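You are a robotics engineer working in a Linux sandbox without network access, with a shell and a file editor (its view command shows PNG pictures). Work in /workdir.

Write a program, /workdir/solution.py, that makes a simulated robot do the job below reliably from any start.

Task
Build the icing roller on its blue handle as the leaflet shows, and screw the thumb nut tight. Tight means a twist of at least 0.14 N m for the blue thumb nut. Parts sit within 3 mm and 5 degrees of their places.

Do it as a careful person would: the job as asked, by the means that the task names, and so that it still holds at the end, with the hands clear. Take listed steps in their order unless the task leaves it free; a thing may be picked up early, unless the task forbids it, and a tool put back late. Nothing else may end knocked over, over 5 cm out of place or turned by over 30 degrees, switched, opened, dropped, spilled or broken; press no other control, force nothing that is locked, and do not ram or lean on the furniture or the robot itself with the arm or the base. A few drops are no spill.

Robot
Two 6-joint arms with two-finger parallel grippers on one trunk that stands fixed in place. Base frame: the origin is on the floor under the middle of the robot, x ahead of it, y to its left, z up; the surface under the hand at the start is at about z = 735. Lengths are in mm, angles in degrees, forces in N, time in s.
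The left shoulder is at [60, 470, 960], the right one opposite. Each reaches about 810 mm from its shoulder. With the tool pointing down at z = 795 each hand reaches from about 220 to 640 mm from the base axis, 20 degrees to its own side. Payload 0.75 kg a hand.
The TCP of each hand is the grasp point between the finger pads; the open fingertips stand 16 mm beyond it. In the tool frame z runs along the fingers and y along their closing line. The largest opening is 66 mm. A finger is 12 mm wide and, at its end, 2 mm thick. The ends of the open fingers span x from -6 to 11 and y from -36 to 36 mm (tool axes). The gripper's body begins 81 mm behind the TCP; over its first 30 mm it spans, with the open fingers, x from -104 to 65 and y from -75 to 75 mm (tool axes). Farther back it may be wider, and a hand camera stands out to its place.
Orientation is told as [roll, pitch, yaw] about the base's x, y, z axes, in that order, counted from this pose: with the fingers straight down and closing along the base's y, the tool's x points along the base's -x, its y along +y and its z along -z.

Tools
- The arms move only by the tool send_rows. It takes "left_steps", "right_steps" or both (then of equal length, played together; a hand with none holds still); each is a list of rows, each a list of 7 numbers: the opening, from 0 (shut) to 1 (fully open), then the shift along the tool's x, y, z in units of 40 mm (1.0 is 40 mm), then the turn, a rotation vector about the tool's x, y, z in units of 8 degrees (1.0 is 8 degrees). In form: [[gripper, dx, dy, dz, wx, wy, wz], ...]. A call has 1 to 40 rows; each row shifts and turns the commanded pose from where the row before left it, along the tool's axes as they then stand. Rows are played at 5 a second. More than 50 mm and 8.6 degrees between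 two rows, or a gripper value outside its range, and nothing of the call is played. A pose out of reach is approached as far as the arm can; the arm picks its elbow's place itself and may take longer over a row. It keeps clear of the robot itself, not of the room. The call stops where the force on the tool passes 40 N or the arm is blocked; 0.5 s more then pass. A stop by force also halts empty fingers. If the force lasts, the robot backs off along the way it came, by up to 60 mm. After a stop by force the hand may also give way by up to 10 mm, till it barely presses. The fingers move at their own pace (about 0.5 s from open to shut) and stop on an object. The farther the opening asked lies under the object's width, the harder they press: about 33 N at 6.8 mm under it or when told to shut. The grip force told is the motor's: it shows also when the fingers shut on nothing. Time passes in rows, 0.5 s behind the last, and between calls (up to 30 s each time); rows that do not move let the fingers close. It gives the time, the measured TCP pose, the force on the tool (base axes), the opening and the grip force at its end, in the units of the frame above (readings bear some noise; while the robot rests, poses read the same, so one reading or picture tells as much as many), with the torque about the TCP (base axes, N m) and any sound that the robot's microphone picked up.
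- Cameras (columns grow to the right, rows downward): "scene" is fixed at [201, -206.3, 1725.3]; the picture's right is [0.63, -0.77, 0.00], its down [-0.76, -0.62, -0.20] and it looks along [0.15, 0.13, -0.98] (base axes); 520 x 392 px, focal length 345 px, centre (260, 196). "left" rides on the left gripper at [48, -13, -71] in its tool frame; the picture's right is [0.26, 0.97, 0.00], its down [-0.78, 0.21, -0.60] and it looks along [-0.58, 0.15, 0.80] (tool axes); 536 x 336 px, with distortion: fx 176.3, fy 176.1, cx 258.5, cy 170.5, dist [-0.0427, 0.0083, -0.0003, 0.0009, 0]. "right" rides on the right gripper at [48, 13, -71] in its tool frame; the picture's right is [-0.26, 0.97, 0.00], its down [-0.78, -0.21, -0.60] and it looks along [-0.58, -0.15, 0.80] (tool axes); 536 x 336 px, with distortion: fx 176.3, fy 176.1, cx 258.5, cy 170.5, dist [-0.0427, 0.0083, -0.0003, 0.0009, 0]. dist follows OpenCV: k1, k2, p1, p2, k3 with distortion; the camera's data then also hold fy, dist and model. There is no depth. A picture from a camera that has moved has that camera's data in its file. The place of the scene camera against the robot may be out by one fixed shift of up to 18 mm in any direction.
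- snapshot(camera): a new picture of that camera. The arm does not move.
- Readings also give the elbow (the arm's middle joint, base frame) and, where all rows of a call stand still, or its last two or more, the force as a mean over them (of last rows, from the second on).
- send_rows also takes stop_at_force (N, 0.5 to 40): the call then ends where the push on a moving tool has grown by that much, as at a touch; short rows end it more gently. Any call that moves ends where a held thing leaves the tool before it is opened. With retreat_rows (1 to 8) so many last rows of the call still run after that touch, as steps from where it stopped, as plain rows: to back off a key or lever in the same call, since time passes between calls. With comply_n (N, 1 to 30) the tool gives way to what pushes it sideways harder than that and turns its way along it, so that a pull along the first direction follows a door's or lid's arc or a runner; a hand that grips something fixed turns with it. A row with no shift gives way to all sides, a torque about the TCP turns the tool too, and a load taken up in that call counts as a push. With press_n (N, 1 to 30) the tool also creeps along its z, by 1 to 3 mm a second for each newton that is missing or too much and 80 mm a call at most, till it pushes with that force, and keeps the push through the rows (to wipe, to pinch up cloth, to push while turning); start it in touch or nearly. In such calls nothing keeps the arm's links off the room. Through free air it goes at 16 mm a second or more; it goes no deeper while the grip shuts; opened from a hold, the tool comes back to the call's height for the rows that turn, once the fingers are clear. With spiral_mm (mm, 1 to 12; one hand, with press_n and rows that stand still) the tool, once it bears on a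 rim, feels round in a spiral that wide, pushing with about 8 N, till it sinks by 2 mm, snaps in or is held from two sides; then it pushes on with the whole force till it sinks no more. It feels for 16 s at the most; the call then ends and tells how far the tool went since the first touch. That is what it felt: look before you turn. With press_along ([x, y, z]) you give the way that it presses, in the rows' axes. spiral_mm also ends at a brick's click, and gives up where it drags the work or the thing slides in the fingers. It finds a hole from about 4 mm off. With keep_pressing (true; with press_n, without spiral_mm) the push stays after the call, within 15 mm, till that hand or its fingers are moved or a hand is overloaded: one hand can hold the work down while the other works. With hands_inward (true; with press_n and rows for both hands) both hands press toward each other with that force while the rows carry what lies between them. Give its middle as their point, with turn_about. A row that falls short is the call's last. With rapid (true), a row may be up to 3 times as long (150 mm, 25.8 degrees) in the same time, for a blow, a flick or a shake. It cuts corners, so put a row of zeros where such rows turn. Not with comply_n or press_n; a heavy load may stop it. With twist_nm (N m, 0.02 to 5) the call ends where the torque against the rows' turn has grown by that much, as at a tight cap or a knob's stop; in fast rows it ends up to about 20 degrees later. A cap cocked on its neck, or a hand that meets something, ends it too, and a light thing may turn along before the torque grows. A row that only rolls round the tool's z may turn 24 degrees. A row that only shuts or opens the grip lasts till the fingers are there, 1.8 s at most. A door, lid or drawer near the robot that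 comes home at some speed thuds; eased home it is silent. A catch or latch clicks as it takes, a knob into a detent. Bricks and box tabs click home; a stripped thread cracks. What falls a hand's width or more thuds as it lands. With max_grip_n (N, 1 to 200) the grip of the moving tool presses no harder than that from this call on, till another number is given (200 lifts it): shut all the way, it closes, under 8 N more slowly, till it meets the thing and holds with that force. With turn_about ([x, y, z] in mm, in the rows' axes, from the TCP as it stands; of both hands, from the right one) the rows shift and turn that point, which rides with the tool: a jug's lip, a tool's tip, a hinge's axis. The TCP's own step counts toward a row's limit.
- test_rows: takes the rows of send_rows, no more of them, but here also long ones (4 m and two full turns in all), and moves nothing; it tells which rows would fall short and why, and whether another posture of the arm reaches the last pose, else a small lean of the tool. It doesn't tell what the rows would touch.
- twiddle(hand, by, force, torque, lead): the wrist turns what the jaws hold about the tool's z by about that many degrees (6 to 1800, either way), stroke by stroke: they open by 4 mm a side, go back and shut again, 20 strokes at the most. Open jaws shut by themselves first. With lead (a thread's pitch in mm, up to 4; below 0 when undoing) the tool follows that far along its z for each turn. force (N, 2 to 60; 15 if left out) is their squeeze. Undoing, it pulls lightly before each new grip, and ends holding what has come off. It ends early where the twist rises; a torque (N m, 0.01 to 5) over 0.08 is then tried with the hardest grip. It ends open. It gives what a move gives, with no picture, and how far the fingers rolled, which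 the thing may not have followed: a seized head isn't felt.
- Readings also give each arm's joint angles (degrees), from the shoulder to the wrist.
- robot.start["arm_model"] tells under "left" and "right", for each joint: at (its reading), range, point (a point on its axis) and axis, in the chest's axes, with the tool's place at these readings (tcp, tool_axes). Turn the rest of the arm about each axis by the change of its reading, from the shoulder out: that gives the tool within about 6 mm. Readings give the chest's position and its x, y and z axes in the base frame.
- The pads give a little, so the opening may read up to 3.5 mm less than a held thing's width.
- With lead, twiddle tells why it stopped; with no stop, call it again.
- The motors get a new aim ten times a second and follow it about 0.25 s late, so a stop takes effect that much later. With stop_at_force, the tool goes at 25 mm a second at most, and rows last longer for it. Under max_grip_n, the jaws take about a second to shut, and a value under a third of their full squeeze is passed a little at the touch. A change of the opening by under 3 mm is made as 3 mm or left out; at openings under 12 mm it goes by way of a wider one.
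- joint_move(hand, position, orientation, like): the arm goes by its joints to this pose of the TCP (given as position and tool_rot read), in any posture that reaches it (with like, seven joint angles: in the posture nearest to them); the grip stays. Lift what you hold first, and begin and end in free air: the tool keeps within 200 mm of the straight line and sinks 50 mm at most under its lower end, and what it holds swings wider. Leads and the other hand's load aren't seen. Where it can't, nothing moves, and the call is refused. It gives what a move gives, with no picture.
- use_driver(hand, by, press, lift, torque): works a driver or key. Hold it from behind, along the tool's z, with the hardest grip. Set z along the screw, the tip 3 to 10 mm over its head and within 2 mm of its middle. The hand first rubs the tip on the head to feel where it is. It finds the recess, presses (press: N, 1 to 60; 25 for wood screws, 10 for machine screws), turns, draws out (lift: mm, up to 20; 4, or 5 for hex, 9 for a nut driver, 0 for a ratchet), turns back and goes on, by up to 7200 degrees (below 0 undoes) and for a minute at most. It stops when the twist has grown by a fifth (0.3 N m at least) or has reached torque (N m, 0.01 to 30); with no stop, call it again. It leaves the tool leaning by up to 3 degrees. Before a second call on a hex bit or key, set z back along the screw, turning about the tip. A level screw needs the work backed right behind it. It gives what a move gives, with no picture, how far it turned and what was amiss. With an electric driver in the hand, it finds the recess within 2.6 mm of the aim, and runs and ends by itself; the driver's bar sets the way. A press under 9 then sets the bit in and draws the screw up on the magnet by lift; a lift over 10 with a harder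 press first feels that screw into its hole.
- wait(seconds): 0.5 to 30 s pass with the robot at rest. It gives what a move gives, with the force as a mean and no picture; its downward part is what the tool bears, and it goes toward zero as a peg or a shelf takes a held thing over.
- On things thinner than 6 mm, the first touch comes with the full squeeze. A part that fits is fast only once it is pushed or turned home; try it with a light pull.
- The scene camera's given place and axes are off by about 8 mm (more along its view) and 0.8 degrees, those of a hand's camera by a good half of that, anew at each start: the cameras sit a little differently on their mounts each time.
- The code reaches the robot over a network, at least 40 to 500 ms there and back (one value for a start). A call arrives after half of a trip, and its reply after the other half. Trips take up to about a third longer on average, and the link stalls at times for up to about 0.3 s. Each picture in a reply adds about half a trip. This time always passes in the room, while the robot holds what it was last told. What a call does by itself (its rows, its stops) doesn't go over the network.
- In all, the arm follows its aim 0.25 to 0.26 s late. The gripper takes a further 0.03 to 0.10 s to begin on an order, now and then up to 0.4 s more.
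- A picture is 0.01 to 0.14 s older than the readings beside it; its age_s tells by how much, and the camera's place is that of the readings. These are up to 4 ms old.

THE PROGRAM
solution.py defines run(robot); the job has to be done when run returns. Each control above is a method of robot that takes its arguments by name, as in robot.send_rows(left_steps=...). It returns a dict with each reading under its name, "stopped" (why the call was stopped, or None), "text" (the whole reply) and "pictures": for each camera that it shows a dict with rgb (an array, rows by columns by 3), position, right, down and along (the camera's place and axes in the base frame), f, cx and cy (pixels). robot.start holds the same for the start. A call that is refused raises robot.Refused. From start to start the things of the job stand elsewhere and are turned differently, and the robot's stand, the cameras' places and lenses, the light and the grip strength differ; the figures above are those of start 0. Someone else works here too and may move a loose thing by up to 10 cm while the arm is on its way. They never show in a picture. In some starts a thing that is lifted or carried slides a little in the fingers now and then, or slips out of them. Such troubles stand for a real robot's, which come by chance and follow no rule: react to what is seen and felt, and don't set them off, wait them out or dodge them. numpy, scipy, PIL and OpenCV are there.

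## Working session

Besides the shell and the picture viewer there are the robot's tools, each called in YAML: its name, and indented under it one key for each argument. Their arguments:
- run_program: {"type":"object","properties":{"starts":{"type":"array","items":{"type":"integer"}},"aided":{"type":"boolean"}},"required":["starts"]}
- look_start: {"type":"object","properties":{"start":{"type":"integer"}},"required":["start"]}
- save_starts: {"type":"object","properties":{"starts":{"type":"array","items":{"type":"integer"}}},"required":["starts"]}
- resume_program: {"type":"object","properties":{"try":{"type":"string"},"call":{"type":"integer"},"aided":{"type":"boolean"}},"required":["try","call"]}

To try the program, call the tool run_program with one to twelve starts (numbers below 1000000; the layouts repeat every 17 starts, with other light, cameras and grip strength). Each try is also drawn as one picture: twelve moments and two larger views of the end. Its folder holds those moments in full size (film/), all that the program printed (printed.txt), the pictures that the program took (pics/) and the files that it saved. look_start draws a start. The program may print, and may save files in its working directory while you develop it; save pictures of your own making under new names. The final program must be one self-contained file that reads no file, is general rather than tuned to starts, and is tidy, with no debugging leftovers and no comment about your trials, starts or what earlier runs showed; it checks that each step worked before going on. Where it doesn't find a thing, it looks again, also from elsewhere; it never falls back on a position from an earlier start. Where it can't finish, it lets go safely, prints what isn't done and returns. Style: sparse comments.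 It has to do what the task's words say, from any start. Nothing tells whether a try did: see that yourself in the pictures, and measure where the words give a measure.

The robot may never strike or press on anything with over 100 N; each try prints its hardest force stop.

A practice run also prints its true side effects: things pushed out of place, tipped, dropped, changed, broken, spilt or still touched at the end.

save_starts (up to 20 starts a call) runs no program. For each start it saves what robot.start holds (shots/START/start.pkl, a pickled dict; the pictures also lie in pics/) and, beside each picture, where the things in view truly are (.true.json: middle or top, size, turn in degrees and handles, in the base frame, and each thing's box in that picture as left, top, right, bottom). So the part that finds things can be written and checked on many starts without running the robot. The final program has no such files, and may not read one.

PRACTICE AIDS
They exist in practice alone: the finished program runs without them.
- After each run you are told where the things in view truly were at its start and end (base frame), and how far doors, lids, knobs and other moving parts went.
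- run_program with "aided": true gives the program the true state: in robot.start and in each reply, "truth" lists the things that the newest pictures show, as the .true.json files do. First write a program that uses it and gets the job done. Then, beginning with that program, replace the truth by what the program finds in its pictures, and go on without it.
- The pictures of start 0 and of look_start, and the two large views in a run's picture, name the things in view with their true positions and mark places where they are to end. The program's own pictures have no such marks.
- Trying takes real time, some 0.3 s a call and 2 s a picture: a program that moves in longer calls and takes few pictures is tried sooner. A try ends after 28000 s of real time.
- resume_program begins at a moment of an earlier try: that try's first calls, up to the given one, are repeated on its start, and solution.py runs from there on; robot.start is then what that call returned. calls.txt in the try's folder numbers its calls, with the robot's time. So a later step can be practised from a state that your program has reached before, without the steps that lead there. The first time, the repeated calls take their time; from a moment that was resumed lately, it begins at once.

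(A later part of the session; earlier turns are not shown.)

```bash
cd /workdir; sed -n 1,430p src.py
```

```text
"""Builds the icing roller on its handle and screws the thumb nut tight."""
import cv2
import numpy as np
from scipy.optimize import least_squares
from scipy.spatial import ConvexHull
from scipy.spatial.transform import Rotation
from scipy.special import expit

TABLE = 735.
UP = np.array([0., 0., 1.])
DOWN = np.diag([-1., 1., -1.])
LEAFLET = ['white', 'pink', 'black', 'teal', 'black', 'purple', 'white', 'blue']
NUT = LEAFLET[-1]
# Radius of the top face, radius of the side, height, radius of the bore: from afar, and along the sharp edges.
SHAPE = {'white': (25., 25., 16., 5.5), 'black': (12.6, 12.6, 16., 5.8), 'teal': (20.05, 20.1, 16., 5.5),
         'rose': (20.1, 20.4, 16., 5.6), 'orange': (20.8, 20.8, 16., 5.2), 'blue': (14.85, 14.85, 17., 4.45)}
EDGES = {'white': (24.8, 24.85, 16., 5.35), 'black': (12.85, 12.85, 16., 5.7), 'teal': (20.4, 20.5, 16., 5.45),
         'pink': (20.2, 20.65, 16., 5.55), 'purple': (20.15, 20.35, 16., 5.7), 'blue': (15.3, 15.3, 17., 4.4),
         'collar': (15.1, 15.1, 3., 0.)}
HUE = {'pink': 'rose', 'purple': 'rose'}
BLOCK_TOP, COLLAR_TOP, ROD_TOP = TABLE + 50, TABLE + 84.5, TABLE + 209
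NUT_SEAT, TIGHT = TABLE + 206.7, .14
HOVER, STROKE = 60., 290.
# Lookouts of the arm nearer to the parts and of the other: bearing, distance from the shoulder, height, roll.
STATIONS = [((25, 330, 1045, 10), (55, 400, 1040, 130), (68, 380, 1040, 20), (45, 420, 1040, -60)),
            ((66, 470, 1015, 70), (62, 490, 1010, 20), (58, 500, 1010, -25), (52, 500, 1010, -110))]
OFFSETS = [(0, 0), (0, 0), (2, 0), (-2, 0), (0, 2), (0, -2), (2.5, 2.5), (-2.5, 2.5), (-2.5, -2.5), (2.5, -2.5)]
PLATFORM_EDGE, PLATFORM_TOP = 175., TABLE + 98
OWN_GROUND = [(0, -560), (0, 560), (300, -525), (300, 525)]

UPPER_ARM, FOREARM, HAND = 305.85, 300., 199.75
JOINT_LOW = np.array([-170., -85., 14., -165., 12., -165.])
JOINT_HIGH = np.array([170., 79., 160., 165., 121., 165.])
FRICTION = np.array([.18, 1.15, .6, .22, .25, .25])
# Outline of a finger as the hand's camera sees it, y counted from the pad.
FINGER = np.array([[14.34, 13.88, -12.], [8.53, .32, 17.85], [-1.52, -.09, 16.79], [-16.44, 4.01, -25.]])
# Spread of an arm's errors: joint zeros, shoulder place, shoulder tilt, camera place, camera turn.
ARM_SPREAD = np.r_[1, 1, 1, 3, 3, 3, 3, 3, 3, .3, .3, 4, 4, 4, .35, .35, .35]
SCENE_SPREAD = np.r_[10, 10, 12, .8, .8, .8]

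norm = np.linalg.norm


def unit(v):
    return v / norm(v, axis=-1, keepdims=True)


def turn(degrees):
    return Rotation.from_rotvec(degrees, degrees=True).as_matrix()


def spin(axis, degrees):
    angle = np.radians(degrees)
    R = np.zeros(np.shape(angle) + (3, 3))
    j, k = (axis + 1) % 3, (axis + 2) % 3
    R[..., axis, axis] = 1
    R[..., j, j] = R[..., k, k] = np.cos(angle)
    R[..., k, j], R[..., j, k] = np.sin(angle), -np.sin(angle)
    return R


def frame(axis):
    x = unit(np.cross([0., 1., 0.], axis))
    return np.c_[x, np.cross(axis, x), axis]


def circle(radius, n=32):
    angle = np.linspace(0, 2 * np.pi, n, endpoint=False)
    return radius * np.c_[np.cos(angle), np.sin(angle), np.zeros(n)]


def grow(mask, by):
    shape = cv2.getStructuringElement(cv2.MORPH_ELLIPSE, (2 * abs(by) + 1,) * 2)
    return (cv2.dilate if by > 0 else cv2.erode)(mask.astype(np.uint8), shape) > 0


def balls(low, high, radius=11):
    sides = [np.linspace(a + radius, b - radius, int((b - a - 2 * radius) / 20) + 2) for a, b in zip(low, high)]
    centres = np.stack(np.meshgrid(*sides), -1).reshape(-1, 3)
    return np.c_[centres, np.full(len(centres), radius)]


HAND_BALLS = np.vstack([balls((-23, -77, -100), (23, 77, -77)), balls((-28, -30, -200), (28, 30, -100)),
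                        balls((-112, -25, -140), (-28, 25, -97))])


def forward(q):
    """Elbow, wrist, TCP and tool axes, counted from the shoulder."""
    q = np.moveaxis(q, -1, 0)
    upper = spin(2, q[0]) @ spin(1, q[1])
    fore = upper @ spin(1, q[2])
    R = fore @ spin(2, q[3]) @ spin(1, q[4]) @ spin(2, q[5])
    elbow = UPPER_ARM * upper[..., 2]
    wrist = elbow + FOREARM * fore[..., 2]
    return elbow, wrist, wrist + HAND * R[..., 2], R


def inverse(p, R):
    wrist = p - HAND * R[..., 2]
    far = norm(wrist, axis=-1)
    elbow = np.arccos(np.clip((far ** 2 - UPPER_ARM ** 2 - FOREARM ** 2) / (2 * UPPER_ARM * FOREARM), -1, 1))
    lift = np.arccos(wrist[..., 2] / far) - np.arctan2(FOREARM * np.sin(elbow), UPPER_ARM + FOREARM * np.cos(elbow))
    q = np.degrees([np.arctan2(wrist[..., 1], wrist[..., 0]), lift, elbow])
    M = np.swapaxes(spin(2, q[0]) @ spin(1, q[1] + q[2]), -1, -2) @ R
    rest = [np.arctan2(M[..., 1, 2], M[..., 0, 2]), np.arccos(np.clip(M[..., 2, 2], -1, 1)),
            np.arctan2(M[..., 2, 1], -M[..., 2, 0])]
    return np.stack([*q, *np.degrees(rest)], -1)


class View:
    """A picture, its camera's place, and its colours measured against the table's wood."""

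    def __init__(self, picture, source, reading):
        self.source, self.reading = source, reading
        self.focal = np.array([picture['f'], picture.get('fy', picture['f'])])
        self.centre = np.array([picture['cx'], picture['cy']])
        self.lens = np.array(picture.get('dist', [0.] * 5), float)
        self.rgb = np.asarray(picture['rgb'], np.uint8)
        self.size = np.array(self.rgb.shape[1::-1])
        self.classify(self.rgb.astype(np.float32))
        self.locate()

    @property
    def light(self):
        return cv2.LUT(self.rgb, 255 * np.linspace(0, 1, 256, dtype=np.float32) ** 2.2)

    def locate(self):
        self.p, self.R = self.source.camera(self.reading, self.source.error)

    def classify(self, rgb):
        log = np.log(cv2.GaussianBlur(rgb, (0, 0), .7) + 4)
        red, blue, level = log[..., 0] - log[..., 1], log[..., 2] - log[..., 1], log[..., 1]
        wood = (red > .02) & (red < .36) & (blue < -.15) & (blue > -.5) & (red - blue > .3) & (level > 4.3)
        if wood.sum() < 500:
            wood[:] = True
        wood = np.hypot(red - np.median(red[wood]), blue - np.median(blue[wood])) < .09
        wood &= level > np.percentile(level[wood], 75) - .7 if wood.any() else True
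        planes = np.dstack([red, blue, level, np.ones_like(red)])
        small = cv2.resize(planes * wood[..., None], None, fx=.25, fy=.25, interpolation=cv2.INTER_AREA)
        local = cv2.GaussianBlur(small, (0, 0), 4) + .03 * cv2.GaussianBlur(small, (0, 0), 16)
        local += 1e-4 * small.mean((0, 1)) + 1e-12
        red, blue, level = np.moveaxis(planes[..., :3] - cv2.resize(local[..., :3] / local[..., 3:], red.shape[::-1]), 2, 0)
        chroma, hue = np.hypot(red, blue), np.degrees(np.arctan2(blue, red)) % 360
        self.bluish = blue - red
        self.wood = (chroma < .13) & (level > -.6)
        self.walnut = (level < -.2) & (red > -.04) & (blue < .18) & (red + blue > .06)
        self.dark = (level < -1) & (np.hypot(red + .13, blue - .24) < .2)
        self.masks = {
            'white': (chroma > .15) & (chroma < .47) & (hue > 100) & (hue < 145) & (level > -.25),
            'black': (level < -.5) & (chroma < .58) & (red < .05) & (blue > .05),
            'rose': (chroma > .27 + .13 * (hue > 85)) & (hue > 28) & (hue < 105) & (level > -1.7),
            'blue': (chroma > .47) & (hue > 115) & (hue < 152) & (level > -1.5),
            'teal': (chroma > .5) & (hue >= 152) & (hue < 185) & (level > -1.5),
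            'orange': (chroma > .28) & (hue > 285) & (hue < 335) & (level > -.9)}

    def project(self, points):
        local = (points - self.p) @ self.R
        x, y = np.moveaxis(local[..., :2] / np.maximum(local[..., 2:], 1e-3), -1, 0)
        r = x * x + y * y
        k1, k2, p1, p2, k3 = self.lens
        gain = 1 + r * (k1 + r * (k2 + r * k3))
        bent = np.stack([x * gain + 2 * p1 * x * y + p2 * (r + 2 * x * x),
                         y * gain + 2 * p2 * x * y + p1 * (r + 2 * y * y)], -1)
        return np.clip(bent * self.focal + self.centre, -3000, 3000)

    def rays(self, pixels):
        flat = ((pixels - self.centre) / self.focal).reshape(-1, 1, 2)
        flat = cv2.undistortPointsIter(flat, np.eye(3), self.lens, None, None, (3, 30, 1e-9)).reshape(pixels.shape)
        return np.concatenate([flat, np.ones_like(flat[..., :1])], -1) @ self.R.T

    def sample(self, image, pixels):
        flat = pixels.astype(np.float32).reshape(-1, pixels.shape[-2], 2)
        values = cv2.remap(image.astype(np.float32), flat, None, cv2.INTER_LINEAR)
        return values.reshape(pixels.shape[:-1] + image.shape[2:])

    def shows(self, mask, points):
        return self.sample(mask, self.project(points))

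    def meet(self, point, z):
        return self.p + (point - self.p) * (z - self.p[2]) / (point[2] - self.p[2])

    def outline(self, top, shape, axis=UP):
        rim = top + circle(shape[1]) @ frame(axis).T
        return cv2.convexHull(self.project(np.vstack([rim, rim - shape[2] * axis])).astype(np.float32))[:, 0]

    def fill(self, polygon):
        mask = np.zeros(self.wood.shape, np.uint8)
        return cv2.fillConvexPoly(mask, np.round(polygon).astype(np.int32), 1) > 0


def ring_layers(rays, eye, top, axis, shape, blur):
    """How much each pixel shows of a ring's faces and its background, with terms for their shading."""
    face_radius, side_radius, height, bore = shape
    axes = frame(axis)
    eye, rays = (eye - top) @ axes, rays @ axes
    slope = rays[..., :2] / np.minimum(rays[..., 2:], -1e-3)
    upper, drop = eye[:2] - slope * eye[2], -slope * height
    nearest = upper + drop * np.clip(-(upper * drop).sum(-1) / ((drop * drop).sum(-1) + 1e-9), 0, 1)[..., None]

    def within(offset, *radii):
        r = np.hypot(offset[..., 0], offset[..., 1]) + 1e-6
        sharp = 1.7 / blur / (np.hypot(*np.gradient(r)) + 1e-6)
        return [r] + [expit((radius - r) * sharp) for radius in radii]

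    _, face, hole = within(upper, face_radius, bore)
    r, body = within(nearest, side_radius)
    through = within(upper + drop, bore)[1] * hole
    body = np.maximum(body, face)
    back, side, face = 1 - body, body - face, face - hole
    u, v = np.moveaxis(np.clip(upper / face_radius, -3, 3), -1, 0)
    return np.stack([face, side, hole - through, through, back, face * u, face * v, side * nearest[..., 0] / r,
                     side * nearest[..., 1] / r, back * u, back * v,
                     back * np.exp(-np.maximum(r - side_radius, 0) / 5)], -1).reshape(-1, 12)


def fit_layers(layers, pixels, usable, prior):
    """Fits the parameters of a drawing to the pixels; the colours of its layers are free."""
    x, weight = np.zeros(len(prior)), usable * 1.
    for step in range(14):
        drawn = layers(x)
        weighted = drawn * weight[:, None]
        spread = np.linalg.solve(weighted.T @ drawn + .01 * np.eye(drawn.shape[1]), weighted.T)
        colours = spread @ pixels
        miss = pixels - drawn @ colours
        square = (miss * miss).sum(1)
        noise = max(np.median(square[usable]), 12)
        weight = usable / (1 + square / (noise * (9 if step > 2 else 40)))
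        root = np.sqrt(weight / noise)[:, None]
        slopes = [(layers(x + .05 * e) - drawn) @ colours / .05 for e in np.eye(len(x))]
        J = np.array([((s - drawn @ (spread @ s)) * root).ravel() for s in slopes])
        change = np.linalg.solve(J @ J.T + np.diag(prior), J @ (miss * root).ravel() - prior * x)
        x += change / max(1, abs(change).max() / 1.5)
        if step > 3 and abs(change).max() < .02:
            break
    return x, colours, np.sqrt(square[usable].mean())


class Sight:
    """A point found in a view; the errors are in pixels and as a share of the range."""

    def __init__(self, view, kind, point, across, along):
        self.view, self.kind, self.thing = view, kind, None
        self.local = (point - view.p) @ view.R
        self.across = np.hypot(across / view.focal[0], .25 / norm(self.local))
        self.along, self.residual = along, 0.

    @property
    def point(self):
        return self.view.p + self.view.R @ self.local


def fit_ring(view, kind, top, axis=UP):
    shape = SHAPE[kind]
    outline = view.outline(top, shape, axis)
    size = np.sqrt(cv2.contourArea(outline) / np.pi)
    if not 2.5 < size < 110:
        return None
    pad, stride = int(4 + size * .2), 1 + int(size / 28)
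    low = np.maximum(outline.min(0) - pad, 0).astype(int)
    high = np.minimum(outline.max(0) + pad + 1, view.size).astype(int)
    if (high - low).min() < 6 * stride:
        return None
    window = np.s_[low[1]:high[1]:stride, low[0]:high[0]:stride]
    rays = view.rays(np.dstack(np.mgrid[window][::-1]))
    inside = view.fill(outline)
    around = grow(inside, pad) & ~grow(inside, 3)
    foreign = ~view.wood & around
    if kind != 'black':
        foreign |= view.dark & ~grow(inside, -int(size * .55))
    usable = (grow(inside, pad) & ~grow(foreign, 1))[window].ravel()
    if usable.sum() < 40 or not around.any():
        return None
    far = norm(top - view.p)
    steps = frame((top - view.p) / far) * [far / view.focal[0], far / view.focal[0], far / size]

    def layers(x):
        return ring_layers(rays, view.p, top + steps @ x[:3], axis, shape, np.exp(x[3] / 2) / stride)

    x, colours, miss = fit_layers(layers, view.light[window].reshape(-1, 3), usable, np.array([.02, .02, .1, 1]))
    sight = Sight(view, kind, top + steps @ x[:3], .3, (.05 if kind == 'black' else .012) + .15 / size)
    sight.miss = miss / (norm(colours[0] - colours[4]) + 1)
    sight.seen = usable @ layers(x)[:, :4].sum(1) * (stride + stride * x[2] / size) ** 2 / (np.pi * size ** 2)
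    sight.on_wood = view.wood[around].mean()
    sight.bluish = np.median(view.shows(view.bluish, sight.point + circle(.6 * shape[0]) @ frame(axis).T))
    return sight


def find_rings(view, slack):
    sights = []
    for kind, mask in view.masks.items():
        shape = SHAPE[kind]
        level = TABLE + shape[2]
        mask = cv2.morphologyEx(mask.astype(np.uint8), cv2.MORPH_OPEN, np.ones((3, 3), np.uint8))
        for contour in cv2.findContours(mask, cv2.RETR_EXTERNAL, cv2.CHAIN_APPROX_NONE)[0]:
            moments = cv2.moments(cv2.convexHull(contour))
            if len(contour) < 12 or moments['m00'] < 12:
                continue
            ray = unit(view.rays(np.array([moments['m10'], moments['m01']]) / moments['m00']))
            if ray[2] > -.4:
                continue
            rise = UP * (2 if kind == 'white' else 8)
            middle = view.meet(view.p + ray, level - rise[2])
            if not (100 < middle[0] < 800 and abs(middle[1]) < 750):
                continue
            share = (moments['m00'] + len(contour) / 2) / cv2.contourArea(view.outline(middle + rise, shape))
            if not .45 < share < 1.9:
                continue
            sight = fit_ring(view, kind, view.p + (middle - view.p) / np.sqrt(share if share > .9 else 1) + rise)
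            sight = sight and fit_ring(view, kind, sight.point)
            if sight and sight.miss < .33 and sight.seen > .6 and sight.on_wood > .3:
                if abs(np.log((view.p[2] - sight.point[2]) / (view.p[2] - level))) < slack + 2 * sight.along:
                    sights.append(sight)
    return sights


def trace_ring(view, kind, middle, axes, reach, hidden=None):
    """Fits a near ring by its edges, within reach along its axes and in tilt about its y.

    Gives its middle, the tilt, and the share of the edges that agree."""
    face, side, height, bore = EDGES[kind]
    eye, ring, half = (view.p - middle) @ axes, circle(1, 48), UP * height / 2
    points = [face * ring + half, (side * ring - half)[ring @ eye > side]]
    points = np.vstack(points + [bore * ring[::2] + half] * (bore > 0))
    reach, light = np.array(reach, float), view.light

    def pixels(x, points=points):
        tilted = points @ np.swapaxes(spin(1, x[..., 3]), -1, -2)
        return view.project(middle + (tilted + x[..., None, :3]) @ axes.T)

    base = pixels(np.zeros(4))
    normal = unit((pixels(np.zeros(4), points + .001 * np.cross(UP, points)) - base)[:, ::-1] * [1, -1])
    shown = np.ones(len(points), bool) if hidden is None else view.sample(hidden, base) < .5
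    cell = 1.6 * norm(eye) / view.focal[0]
    steps = [np.linspace(-r, r, 2 * int(r / s) + 1) * (r >= s) for r, s in zip(reach, (cell, cell, 1.5 * cell, 6))]
    grid = np.stack(np.meshgrid(*steps), -1).reshape(-1, 4)
    tried, smooth = pixels(grid), np.log(cv2.GaussianBlur(light, (0, 0), .8) + 3)
    jump = norm(view.sample(smooth, tried + 1.5 * normal) - view.sample(smooth, tried - 1.5 * normal), axis=-1)
    x = grid[(np.sqrt(np.minimum(jump, 1))[:, shown].mean(1) - .01 * ((grid / reach) ** 2).sum(1)).argmax()]
    for width in (3.5, 3, 2.5):
        start = pixels(x)
        profile = view.sample(light, start[:, None] + np.linspace(-width, width, 17)[:, None] * normal[:, None])
        a, b = profile[:, :2].mean(1, keepdims=True), profile[:, -2:].mean(1, keepdims=True)
        share = ((profile - a) * (b - a)).sum(2) / (((b - a) ** 2).sum(2) + 1e-6)
        edge = width - width / 8 * (np.clip(share, 0, 1).sum(1) - .5)
        contrast = norm(np.log((b + 3) / (a + 3))[:, 0], axis=1)
        weight = shown * np.minimum(contrast / .5, 1) * (abs(np.diff(share)).sum(1) < 1.6)

        def misses(x):
            return ((pixels(x) - start) * normal).sum(1) - edge

        x = least_squares(lambda x: np.r_[weight * misses(x), .6 * x / reach], x, loss='cauchy', f_scale=.4).x
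    return middle + axes @ x[:3], x[3], ((weight > .3) & (abs(misses(x)) < .7))[shown].mean()


def find_fingers(view, arm):
    """How far the hand's camera sits from its drawn place, by the outlines of the fingers."""
    points, along = [], []
    for side in (1, -1):
        corners = (FINGER + [0, arm.opening / 2, 0]) * [1, side, 1]
        for a, b, n, end in zip(corners, corners[1:], (10, 4, 10), (.08, .25, .08)):
            points.append(np.linspace(a + end * (b - a), b - end * (b - a), n))
            along.append(np.tile((b - a) * side, (n, 1)))
    points, along = np.vstack(points), np.vstack(along)

    def pixels(shift, tool=points):
        return view.project(view.p + (tool - shift - arm.eye) @ arm.eye_axes @ view.R.T)

    base = pixels(0)
    normal = unit((pixels(0, points + .01 * along) - base)[:, ::-1] * [1, -1])
    normal *= -np.sign(normal[12, 0] * (base[12, 0] - base[36, 0]))
    grey = view.light.mean(2)
    smooth = np.log(cv2.GaussianBlur(grey, (0, 0), 1) + 2.5)
    shifts = np.mgrid[-14:15:1.5, -14:15:1.5, -14:15:2].reshape(3, -1).T
    tried = pixels(shifts[:, None])
    step = view.sample(smooth, tried + 3 * normal) - view.sample(smooth, tried - 3 * normal)
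    shift = shifts[np.minimum(step, 1.5).mean(1).argmax()]
    for width in (5, 3.5, 3):
        start = pixels(shift)
        profile = view.sample(grey, start[:, None] + np.linspace(-width, width, 25)[:, None] * normal[:, None])
        finger, beyond = profile[:, :3].mean(1, keepdims=True), profile[:, -3:].mean(1, keepdims=True)
        edge = width - width / 12 * (np.clip((profile - finger) / (beyond - finger + 1e-6), 0, 1).sum(1) - .5)
        clear = (beyond > 3 * finger)[:, 0]
        if clear.sum() < 36:
            return None
        fit = least_squares(lambda s: (((pixels(s) - start) * normal).sum(1) - edge)[clear], shift,
                            loss='soft_l1', f_scale=.3)
        shift = fit.x
    return shift if fit.fun.std() < .6 else None


class Failed(Exception):
    pass


class Lost(Exception):
    pass


class SceneCamera:
    spread = SCENE_SPREAD

    def __init__(self):
        self.error, self.known = np.zeros(6), 0

    @staticmethod
    def reading(picture):
        axes = Rotation.from_matrix(np.c_[picture['right'], picture['down'], picture['along']])
        return np.r_[picture['position'], axes.as_rotvec(degrees=True)]

    @staticmethod
    def camera(reading, error):
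        return reading[..., :3] + error[:3], turn(error[3:]) @ turn(reading[..., 3:])

    def misfit(self, error):
        return error / self.spread


class Arm:
    """One arm. Joint vectors are as the motors read them; poses are the true ones."""
    spread = ARM_SPREAD

    def __init__(self, robot, name):
        side = 1 if name == 'left' else -1
        self.robot, self.name, self.side = robot, name, side
        self.shoulder = np.array([60., 470. * side, 960.])
        self.eye = np.array([48., -12.75 * side, -70.7])
        right, along = unit(np.array([[.256 * side, .9667, 0.], [-.5769, .1528 * side, .8024]]))
        self.eye_axes = np.c_[right, np.cross(along, right), along]
        self.error, self.known, self.finger_shifts = np.zeros(len(self.spread)), 0, []
        self.lag = np.zeros((3, 6))
```

```bash
cd /workdir; sed -n 430,850p src.py
```

```text
        self.lag = np.zeros((3, 6))
        self.grip, self.load, self.pace = 1., None, 1.
        self.note(robot.start)
        self.aim, self.aim_known = self.q - self.sag(self.q), False

    def note(self, reply):
        rpy = reply[self.name + '_tool_rot']
        axes = Rotation.from_euler('xyz', rpy, degrees=True).as_matrix() @ DOWN
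        self.q = inverse(np.array(reply[self.name + '_position']) - self.shoulder, axes)
        self.opening = reply[self.name + '_opening']
        self.reply = reply

    def chain(self, q, error):
        tilt = turn(np.r_[error[9:11], 0])
        *points, R = forward(q + error[:6])
        return [self.shoulder + error[6:9] + p @ tilt.T for p in points] + [tilt @ R]

    def pose(self, q=None):
        return self.chain(self.q if q is None else q, self.error)[2:]

    def joints(self, p, R):
        tilt = turn(np.r_[self.error[9:11], 0])
        return inverse((p - self.shoulder - self.error[6:9]) @ tilt, tilt.T @ R) - self.error[:6]

    def camera(self, q, error):
        p, R = self.chain(q, error)[2:]
        return p + R @ (self.eye + error[11:14]), R @ turn(error[14:]) @ self.eye_axes

    def misfit(self, error):
        if not self.finger_shifts:
            return error / self.spread
        tip = np.array([4., 0., 8.]) - self.eye
        seen = tip - np.median(self.finger_shifts, axis=0)
        return np.r_[error / self.spread, ((tip - error[11:14]) @ turn(error[14:]) - seen) / .4]

    def body(self, q, opening):
        """Balls that fill the hand, what it holds and the arm."""
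        pad = opening / 2
        finger = np.array([[3.5, pad + 1.5, 13, 5.5], [3, pad + 4, 2, 9], [1, pad + 5, -12, 10.9], [0, pad + 8, -22, 15],
                           [0, pad + 8, -36, 20], [0, pad + 7, -55, 25]])
        balls = [finger, finger * [1, -1, 1, 1], HAND_BALLS, np.c_[self.eye + [[5, 0, -9], [-12, 0, -17]], [15, 11]]]
        if self.load:
            balls.append(np.c_[np.vstack([circle(15, 6), [0, 0, 0]]) + [2, 0, 12], np.full(7, 10)])
        balls = np.vstack(balls)
        elbow, wrist, p, R = self.chain(q, self.error)
        share = np.linspace(0, 1, 14)[:, None]
        links = elbow[..., None, :] + share * (wrist - elbow)[..., None, :]
        points = np.concatenate([p[..., None, :] + balls[:, :3] @ np.swapaxes(R, -1, -2), links], -2)
        return points, np.r_[balls[:, 3], np.full(14, 27)]

    def reaches(self, q):
        return ((q > JOINT_LOW) & (q < JOINT_HIGH)).all(-1)

    def above(self, azimuth, radius, z, roll):
        """Joints for an upright tool, by its bearing and distance from the shoulder."""
        q = inverse(spin(2, azimuth) @ [radius, 0, z - self.shoulder[2]], DOWN)
        return np.r_[q[:5], roll]

    @staticmethod
    def sag(q):
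        droop = np.zeros(np.shape(q))
        droop[..., 1] = .0032 * norm(forward(q)[2][..., :2], axis=-1)
        droop[..., 2] = .25
        return droop

    def call(self, tool, **arguments):
        reply = getattr(self.robot, tool)(**arguments)
        self.note(reply)
        if reply.get('stopped') or 'out of reach' in reply.get('text', ''):
            self.aim, self.aim_known = self.q.copy(), False
            return False
        return True

    def play(self, aims, **options):
        """Sends the commanded pose through these joint vectors; tells whether all rows ran."""
        aims = np.vstack([self.aim, aims])
        while True:
            p, R = forward(aims)[2:]
            shift = np.einsum('nij,ni->nj', R[:-1], np.diff(p, axis=0))
            twist = Rotation.from_matrix(R[:-1].transpose(0, 2, 1) @ R[1:]).as_rotvec(degrees=True)
            long = np.flatnonzero((norm(shift, axis=1) > 48) | (norm(twist, axis=1) > 8.4))
            if not len(long):
                break
            aims = np.insert(aims, long + 1, (aims[long] + aims[long + 1]) / 2, axis=0)
        rows = np.c_[np.full(len(shift), self.grip), shift / 40, twist / 8].tolist()
        for i in range(0, len(rows), 40):
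            if not self.call('send_rows', **{self.name + '_steps': rows[i:i + 40]}, **options):
                return False
        self.aim = aims[-1]
        return True

    def follow(self, path, learn=True, **options):
        """Leads each joint by its friction along the path, then takes the lead off so that it rests."""
        heading, last, aims = np.zeros(6, int), self.q.copy(), []
        for q, droop in zip(path, self.sag(path)):
            moving = abs(q - last) > .06
            heading = np.where(moving, np.sign(q - last), heading).astype(int)
            last = np.where(moving, q, last)
            aims.append(q - droop + FRICTION * heading - self.lag[heading, range(6)])
        rest = path[-1] - droop - (self.lag[1] + self.lag[-1]) / 2
        done = self.play(np.vstack([aims, aims[-1], rest]), **options)
        if done and learn:
            self.lag[heading, range(6)] += .5 * np.clip(self.q - path[-1], -1, 1) * (heading != 0)
            self.lag[0] = (self.lag[1] + self.lag[-1]) / 2
        return done

    def sweep(self, *goals):
        """Rows for a path that is straight in the joints from goal to goal."""
        parts = []
        for a, b in zip((self.q,) + goals, goals):
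            p, R = forward(np.linspace(a, b, 9))[2:]
            angle = Rotation.from_matrix(R[:-1].transpose(0, 2, 1) @ R[1:]).magnitude().max()
            rows = max(norm(np.diff(p, axis=0), axis=1).max() / 4, np.degrees(angle), abs(b - a)[1:3].max() / 3)
            parts.append(np.linspace(a, b, int(rows / self.pace) + 2)[1:])
        return np.vstack(parts)

    def line(self, p, R, step):
        start, axes = self.pose()
        share = np.linspace(0, 1, int(norm(p - start) / step) + 2)[1:, None]
        swing = Rotation.from_matrix(R @ axes.T).as_rotvec(degrees=True)
        return self.joints(start + share * (p - start), turn(np.minimum(3 * share, 1) * swing) @ axes)

    def settle(self, p, R, within, tries=5):
        for _ in range(tries):
            miss = self.pose()[0] - p
            if np.hypot(norm(miss[:2]), miss[2] / 1.5) < within or not self.follow(self.joints(p, R)[None]):
                break
        return norm((self.pose()[0] - p)[:2])

    def renew_aim(self):
        """Sets the commanded pose outright; only in free air."""
        if not self.aim_known:
            aim = np.clip(self.q - self.sag(self.q), JOINT_LOW, JOINT_HIGH)
            p, R = forward(aim)[2:]
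            rpy = Rotation.from_matrix(R @ DOWN).as_euler('xyz', degrees=True)
            if self.call('joint_move', hand=self.name, position=(p + self.shoulder).tolist(), orientation=rpy.tolist(),
                         like=list(self.reply[self.name + '_joint angles'])):
                self.aim, self.aim_known = aim, True

    def set_opening(self, width, **options):
        self.grip = float(np.clip(width / 66, 0, 1))
        self.play(self.aim[None], **options)

    def roll(self, by, pace, **options):
        """Turns the last joint alone; tells whether it went all the way."""
        count = int(abs(by) / pace) + 1
        for done in range(0, count, 38):
            rows = min(38, count - done)
            steps = [[self.grip, 0, 0, 0, 0, 0, by / count / 8]] * rows + [[self.grip] + [0] * 6] * 2
            if not self.call('send_rows', **{self.name + '_steps': steps}, **options):
                return False
            self.aim = self.aim + np.eye(6)[5] * by * rows / count
        return True

    @property
    def twist(self):
        return self.reply[self.name + '_wrist_torque'][2]


class Load:
    """A held part: its middle in the tool's axes, and the tool's lean that sets it upright."""

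    def __init__(self, kind, place, p, R):
        self.kind, self.origin = kind, (place, R)
        self.middle, self.lean = (place - p) @ R * [1, 0, 1], np.degrees(np.arctan2(R[2, 0], -R[2, 2]))

    def measure(self, view, arm):
        p, R = arm.pose()
        axes = R @ spin(1, -self.lean) @ DOWN
        middle, tilt, share = trace_ring(view, self.kind, p + R @ self.middle, axes, (11, 1, 11, 25))
        if abs(tilt) < 5:
            middle, tilt, share = trace_ring(view, self.kind, middle, axes, (2, 1, 3, .1))
        if share > .33:
            self.middle, self.lean = (middle - p) @ R, self.lean - tilt
        return share > .33


class Thing:
    def __init__(self, kind, top):
        self.kind, self.top, self.level, self.gone, self.sights = kind, top, top[2], False, []

    def weight(self):
        return sum((1 if isinstance(s.view.source, Arm) else .3) / (1 + (s.residual / 2) ** 2) for s in self.sights)

    def colour(self):
        if self.kind != 'rose':
            return self.kind
        return 'purple' if np.median([s.bluish for s in self.sights]) > .43 else 'pink'


class World:
    """Where the parts lie and how arms and cameras are out of true, fitted together to all sights."""

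    def __init__(self, sources):
        self.sources, self.things, self.views = sources, [], []
        self.rod, self.stacked = None, 0
        self.bare, self.unknown, self.to_walls = np.zeros((160, 280), bool), np.zeros((160, 280)), np.full((160, 280), 99.)

    def parts(self, kind=None):
        return [t for t in self.things if not t.gone and t.kind in SHAPE and kind in (None, t.kind)]

    def add(self, view):
        settled = view.source.known >= 3
        sights = [s for s in find_rings(view, .06 if settled else .16) if not self.is_handle(s)]
        self.views.append(view)
        if not settled and self.match(view, sights, 4., 11.) >= 2:
            self.adjust(30, 10, 4)
            for thing in self.things:
                thing.sights = [s for s in thing.sights if s.view is not view]
            sights = find_rings(view, .07)
        matched = self.match(view, sights, 2., 0.) if self.things else len(sights)
        if settled or matched >= 3:
            for sight in sights:
                if sight.thing is None:
                    sight.thing = Thing(sight.kind, view.meet(sight.point, TABLE + SHAPE[sight.kind][2]))
                    sight.thing.sights.append(sight)
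                    self.things.append(sight.thing)
        view.source.known += matched >= 3
        self.adjust(6, 3)
        if view.source.known:
            self.prune(view)
        return sights

    def match(self, view, sights, tolerance, largest_turn):
        """Pairs sights with known parts, after the turn of the camera that pairs the most."""
        pairs = [(s, t) for s in sights for t in self.parts(s.kind)]
        if not pairs:
            return 0
        seen = unit(np.array([s.point for s, _ in pairs]) - view.p)
        offsets = np.array([t.top for _, t in pairs]) - view.p
        known = unit(offsets)
        limit = np.maximum(np.radians(tolerance), 6 / norm(offsets, axis=1))
        turns = [np.zeros(3)] + [w for w in np.degrees(np.cross(seen, known)) if norm(w) < largest_turn]
        misses = [norm(seen @ turn(w).T - known, axis=1) / limit for w in turns]
        best = max(misses, key=lambda m: np.maximum(1 - m * m, 0).sum())
        taken = []
        for i in np.argsort(best):
            sight, thing = pairs[i]
            if best[i] < 1 and sight.thing is None and thing not in taken:
                sight.thing = thing
                thing.sights.append(sight)
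                taken.append(thing)
        return len(taken)

    def expect(self, view, colour, top):
        if all(norm(part.top - top) > 20 for part in self.candidates(colour)):
            thing = Thing(HUE.get(colour, colour), top)
            thing.sights.append(Sight(view, thing.kind, top, 2., .1))
            thing.sights[0].bluish = float(colour == 'purple')
            self.things.append(thing)

    def prune(self, view):
        for thing in self.parts():
            face = thing.top + circle(.6 * SHAPE[thing.kind][0], 12)
            if all(s.view is not view for s in thing.sights) and view.shows(view.wood, face).mean() > .45:
                thing.gone = view.shows(view.masks[thing.kind], face).max() < .5
        parts = self.parts()
        for i, old in enumerate(parts):
            for new in parts[i + 1:]:
                if new.kind == old.kind and norm(new.top - old.top) < 22:
                    old.gone = True

    def adjust(self, *scales):
        things = [t for t in self.things if t.sights]
        sights = [s for t in things for s in t.sights]
        if not sights:
            return
        owner = np.array([i for i, t in enumerate(things) for _ in t.sights])
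        tops = np.array([t.top for t in things])
        free = np.array([300, 300, 1e-3])
        level = np.array([t.level for t in things])
        local = np.array([s.local for s in sights])
        across, along = np.array([[s.across, s.along] for s in sights]).T
        groups = [np.flatnonzero([s.view.source is source for s in sights]) for source in self.sources]
        readings = np.array([s.view.reading for s in sights])
        ends = np.cumsum([len(source.error) for source in self.sources])

        def misses(x):
            *errors, moved = np.split(x, ends)
            points = tops + moved.reshape(-1, 3) * free
            expected = np.zeros_like(local)
            for source, error, group in zip(self.sources, errors, groups):
                if len(group):
                    p, R = source.camera(readings[group], error)
                    expected[group] = np.einsum('ni,nij->nj', points[owner[group]] - p, R)
            miss = np.c_[(unit(expected) - unit(local)) / across[:, None],
                         np.log(norm(expected, axis=1) / norm(local, axis=1)) / along]
            priors = [source.misfit(error) for source, error in zip(self.sources, errors)]
            drift = (points - np.c_[tops[:, :2], level]) / free
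            return np.concatenate([miss.ravel(), *priors, drift.ravel()])

        x = np.concatenate([source.error for source in self.sources] + [np.zeros(tops.size)])
        for scale in scales + scales[-1:]:
            now = misses(x)
            size = norm(now[:4 * len(sights)].reshape(-1, 4), axis=1)
            weight = np.ones(len(now))
            weight[:4 * len(sights)] = np.repeat(1 / (1 + (size / scale) ** 2), 4)
            J = np.array([misses(x + 1e-4 * e) - now for e in np.eye(len(x))]) / 1e-4
            x = x - np.linalg.solve((J * weight) @ J.T, (J * weight) @ now)
        *errors, moved = np.split(x, ends)
        for source, error in zip(self.sources, errors):
            source.error = error
        for thing, top in zip(things, tops + moved.reshape(-1, 3) * free):
            thing.top = top
        for sight, miss in zip(sights, size):
            sight.residual = miss
        for view in self.views:
            view.locate()

    def candidates(self, kind):
        """The parts of a kind that lie on the table, the best attested first."""
        parts = [t for t in self.parts() if t.sights and t.colour() == kind and not self.at_rod(t.top)]
        return sorted(parts, key=lambda t: -t.weight())

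    def at_rod(self, point):
        return self.rod is not None and norm((point - self.rod.top)[:2]) < 40

    def is_handle(self, sight):
        if self.rod is None:
            return False
        points = np.array([sight.view.meet(sight.point, z) for z in np.arange(TABLE, self.stack_top + 9, 8)])
        return norm((points - self.rod.top)[:, :2], axis=1).min() < 24

    def map_table(self):
        """Unknown things may stand twice as high as they are far from bare table; walls may stand at its edges."""
        cells = np.mgrid[100:900:5., -700:700:5., TABLE:TABLE + 1].reshape(3, 160, 280).transpose(1, 2, 0)
        bare = np.zeros(cells.shape[:2], bool)
        for view in self.views:
            if view.source.known:
                bare |= view.shows(grow(view.wood & ~view.walnut, -1), cells) > .5
        labels = cv2.connectedComponents(bare.astype(np.uint8))[1]
        self.bare = labels == np.bincount(labels[bare]).argmax()
        sides = ConvexHull(np.vstack([cells[self.bare, :2], OWN_GROUND])).equations
        self.to_walls = -(cells[..., :2] @ sides[:, :2].T + sides[:, 2]).max(-1)
        for x, y, radius, _ in self.cylinders():
            bare |= np.hypot(cells[..., 0] - x, cells[..., 1] - y) < radius + 12
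        gap = 5 * cv2.distanceTransform((~bare).astype(np.uint8), cv2.DIST_L2, 5)
        self.unknown = np.where(gap > 6, np.clip(2 * gap + 10, 0, 275), 0)

    @staticmethod
    def cell(points):
        index = np.clip(np.round((points[..., :2] - [100, -700]) / 5).astype(int), 0, [159, 279])
        return index[..., 0], index[..., 1]

    def cylinders(self, skip=None):
        found = [(*t.top[:2], SHAPE[t.kind][1] + 1, t.top[2]) for t in self.parts()
                 if t is not skip and t.weight() > .5 and not self.at_rod(t.top)]
        if self.rod is not None:
            levels = [(46, BLOCK_TOP), (17, COLLAR_TOP), (5, ROD_TOP)] + [(25, self.stack_top)] * (self.stacked > 0)
            found += [(*self.rod.top[:2], radius, top) for radius, top in levels[:2 if skip is self.rod else 4]]
        return found

    @property
    def stack_top(self):
        return COLLAR_TOP + 16 * self.stacked

    def clearance(self, arm, q, skip, opening):
        """Least gap from the arm to known things, and how deep the hand dips into space not seen free."""
        points, radii = arm.body(q, opening)
        x, y, z = np.moveaxis(points, -1, 0)

        def beyond(a, b):
            return np.hypot(np.maximum(a, 0), np.maximum(b, 0)) + np.minimum(np.maximum(a, b), 0)

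        gap = np.minimum(beyond(x - PLATFORM_EDGE, z - PLATFORM_TOP), z - TABLE + 30 * (radii < 11))
        for cx, cy, radius, top in self.cylinders(skip):
            gap = np.minimum(gap, beyond(np.hypot(x - cx, y - cy) - radius, z - top))
        cell = self.cell(points)
        gap, height = np.minimum(gap, self.to_walls[cell]), self.unknown[cell]
        dip = np.where((height > 0) & (radii < 26), TABLE + height + radii - z, 0)
        return (gap - radii).min(-1), np.maximum(dip, 0).max(-1)

    def find_handle(self):
        """The place where the views agree on a white collar over a dark block on bare table."""
        grid = np.mgrid[220:700:4., -500:500:4., 0:1].reshape(3, -1).T
        score = np.zeros(len(grid))
        for view in self.views:
            if view.source.known:
                collar = view.shows(view.masks['white'], grid[:, None] + circle(10, 6) + COLLAR_TOP * UP)
                block = view.shows(view.walnut, grid[:, None] + circle(26, 8) + BLOCK_TOP * UP)
                table = view.shows(view.wood & ~view.walnut, grid[:, None] + circle(70, 12) + TABLE * UP)
                score += collar.mean(1) * block.mean(1) * table.mean(1)
        return grid[score.argmax()] + COLLAR_TOP * UP if score.max() > 1.2 else None

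    def rod_mask(self, view, down_to):
        tip = np.r_[self.rod.top[:2], ROD_TOP]
        return grow(view.fill(view.outline(tip, (0, 7.5, ROD_TOP - down_to))), 1)


class Job:
    def __init__(self, robot):
        self.robot = robot
        self.arms = [Arm(robot, 'right'), Arm(robot, 'left')]
        self.scene = SceneCamera()
        self.world = World(self.arms + [self.scene])
        self.builder, self.last_seen = None, np.array([400., 0., TABLE])

    def picture(self, arm):
        return View(self.robot.snapshot(camera=arm.name)['pictures'][arm.name], arm, arm.q.copy())

    def look(self, arm):
        view = self.picture(arm)
        if len(arm.finger_shifts) < 5 and arm.opening > 60:
            shift = find_fingers(view, arm)
            arm.finger_shifts += [] if shift is None else [shift]
        self.world.add(view)
        return view

    def look_scene(self):
        picture = self.robot.snapshot(camera='scene')['pictures']['scene']
        self.world.add(View(picture, self.scene, self.scene.reading(picture)))

    def park(self, arm):
        goal = arm.above(-12 * arm.side, 220, 1060, 0)
        if abs(arm.q - goal).max() > 5:
            self.travel(arm, goal)

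    def travel(self, arm, goal, skip=None):
        """Moves through free air by the shortest of some ways that keep clear of everything."""
        for other in self.arms:
            if other is not arm and abs(other.q[0]) > 16 and self.world.views:
```

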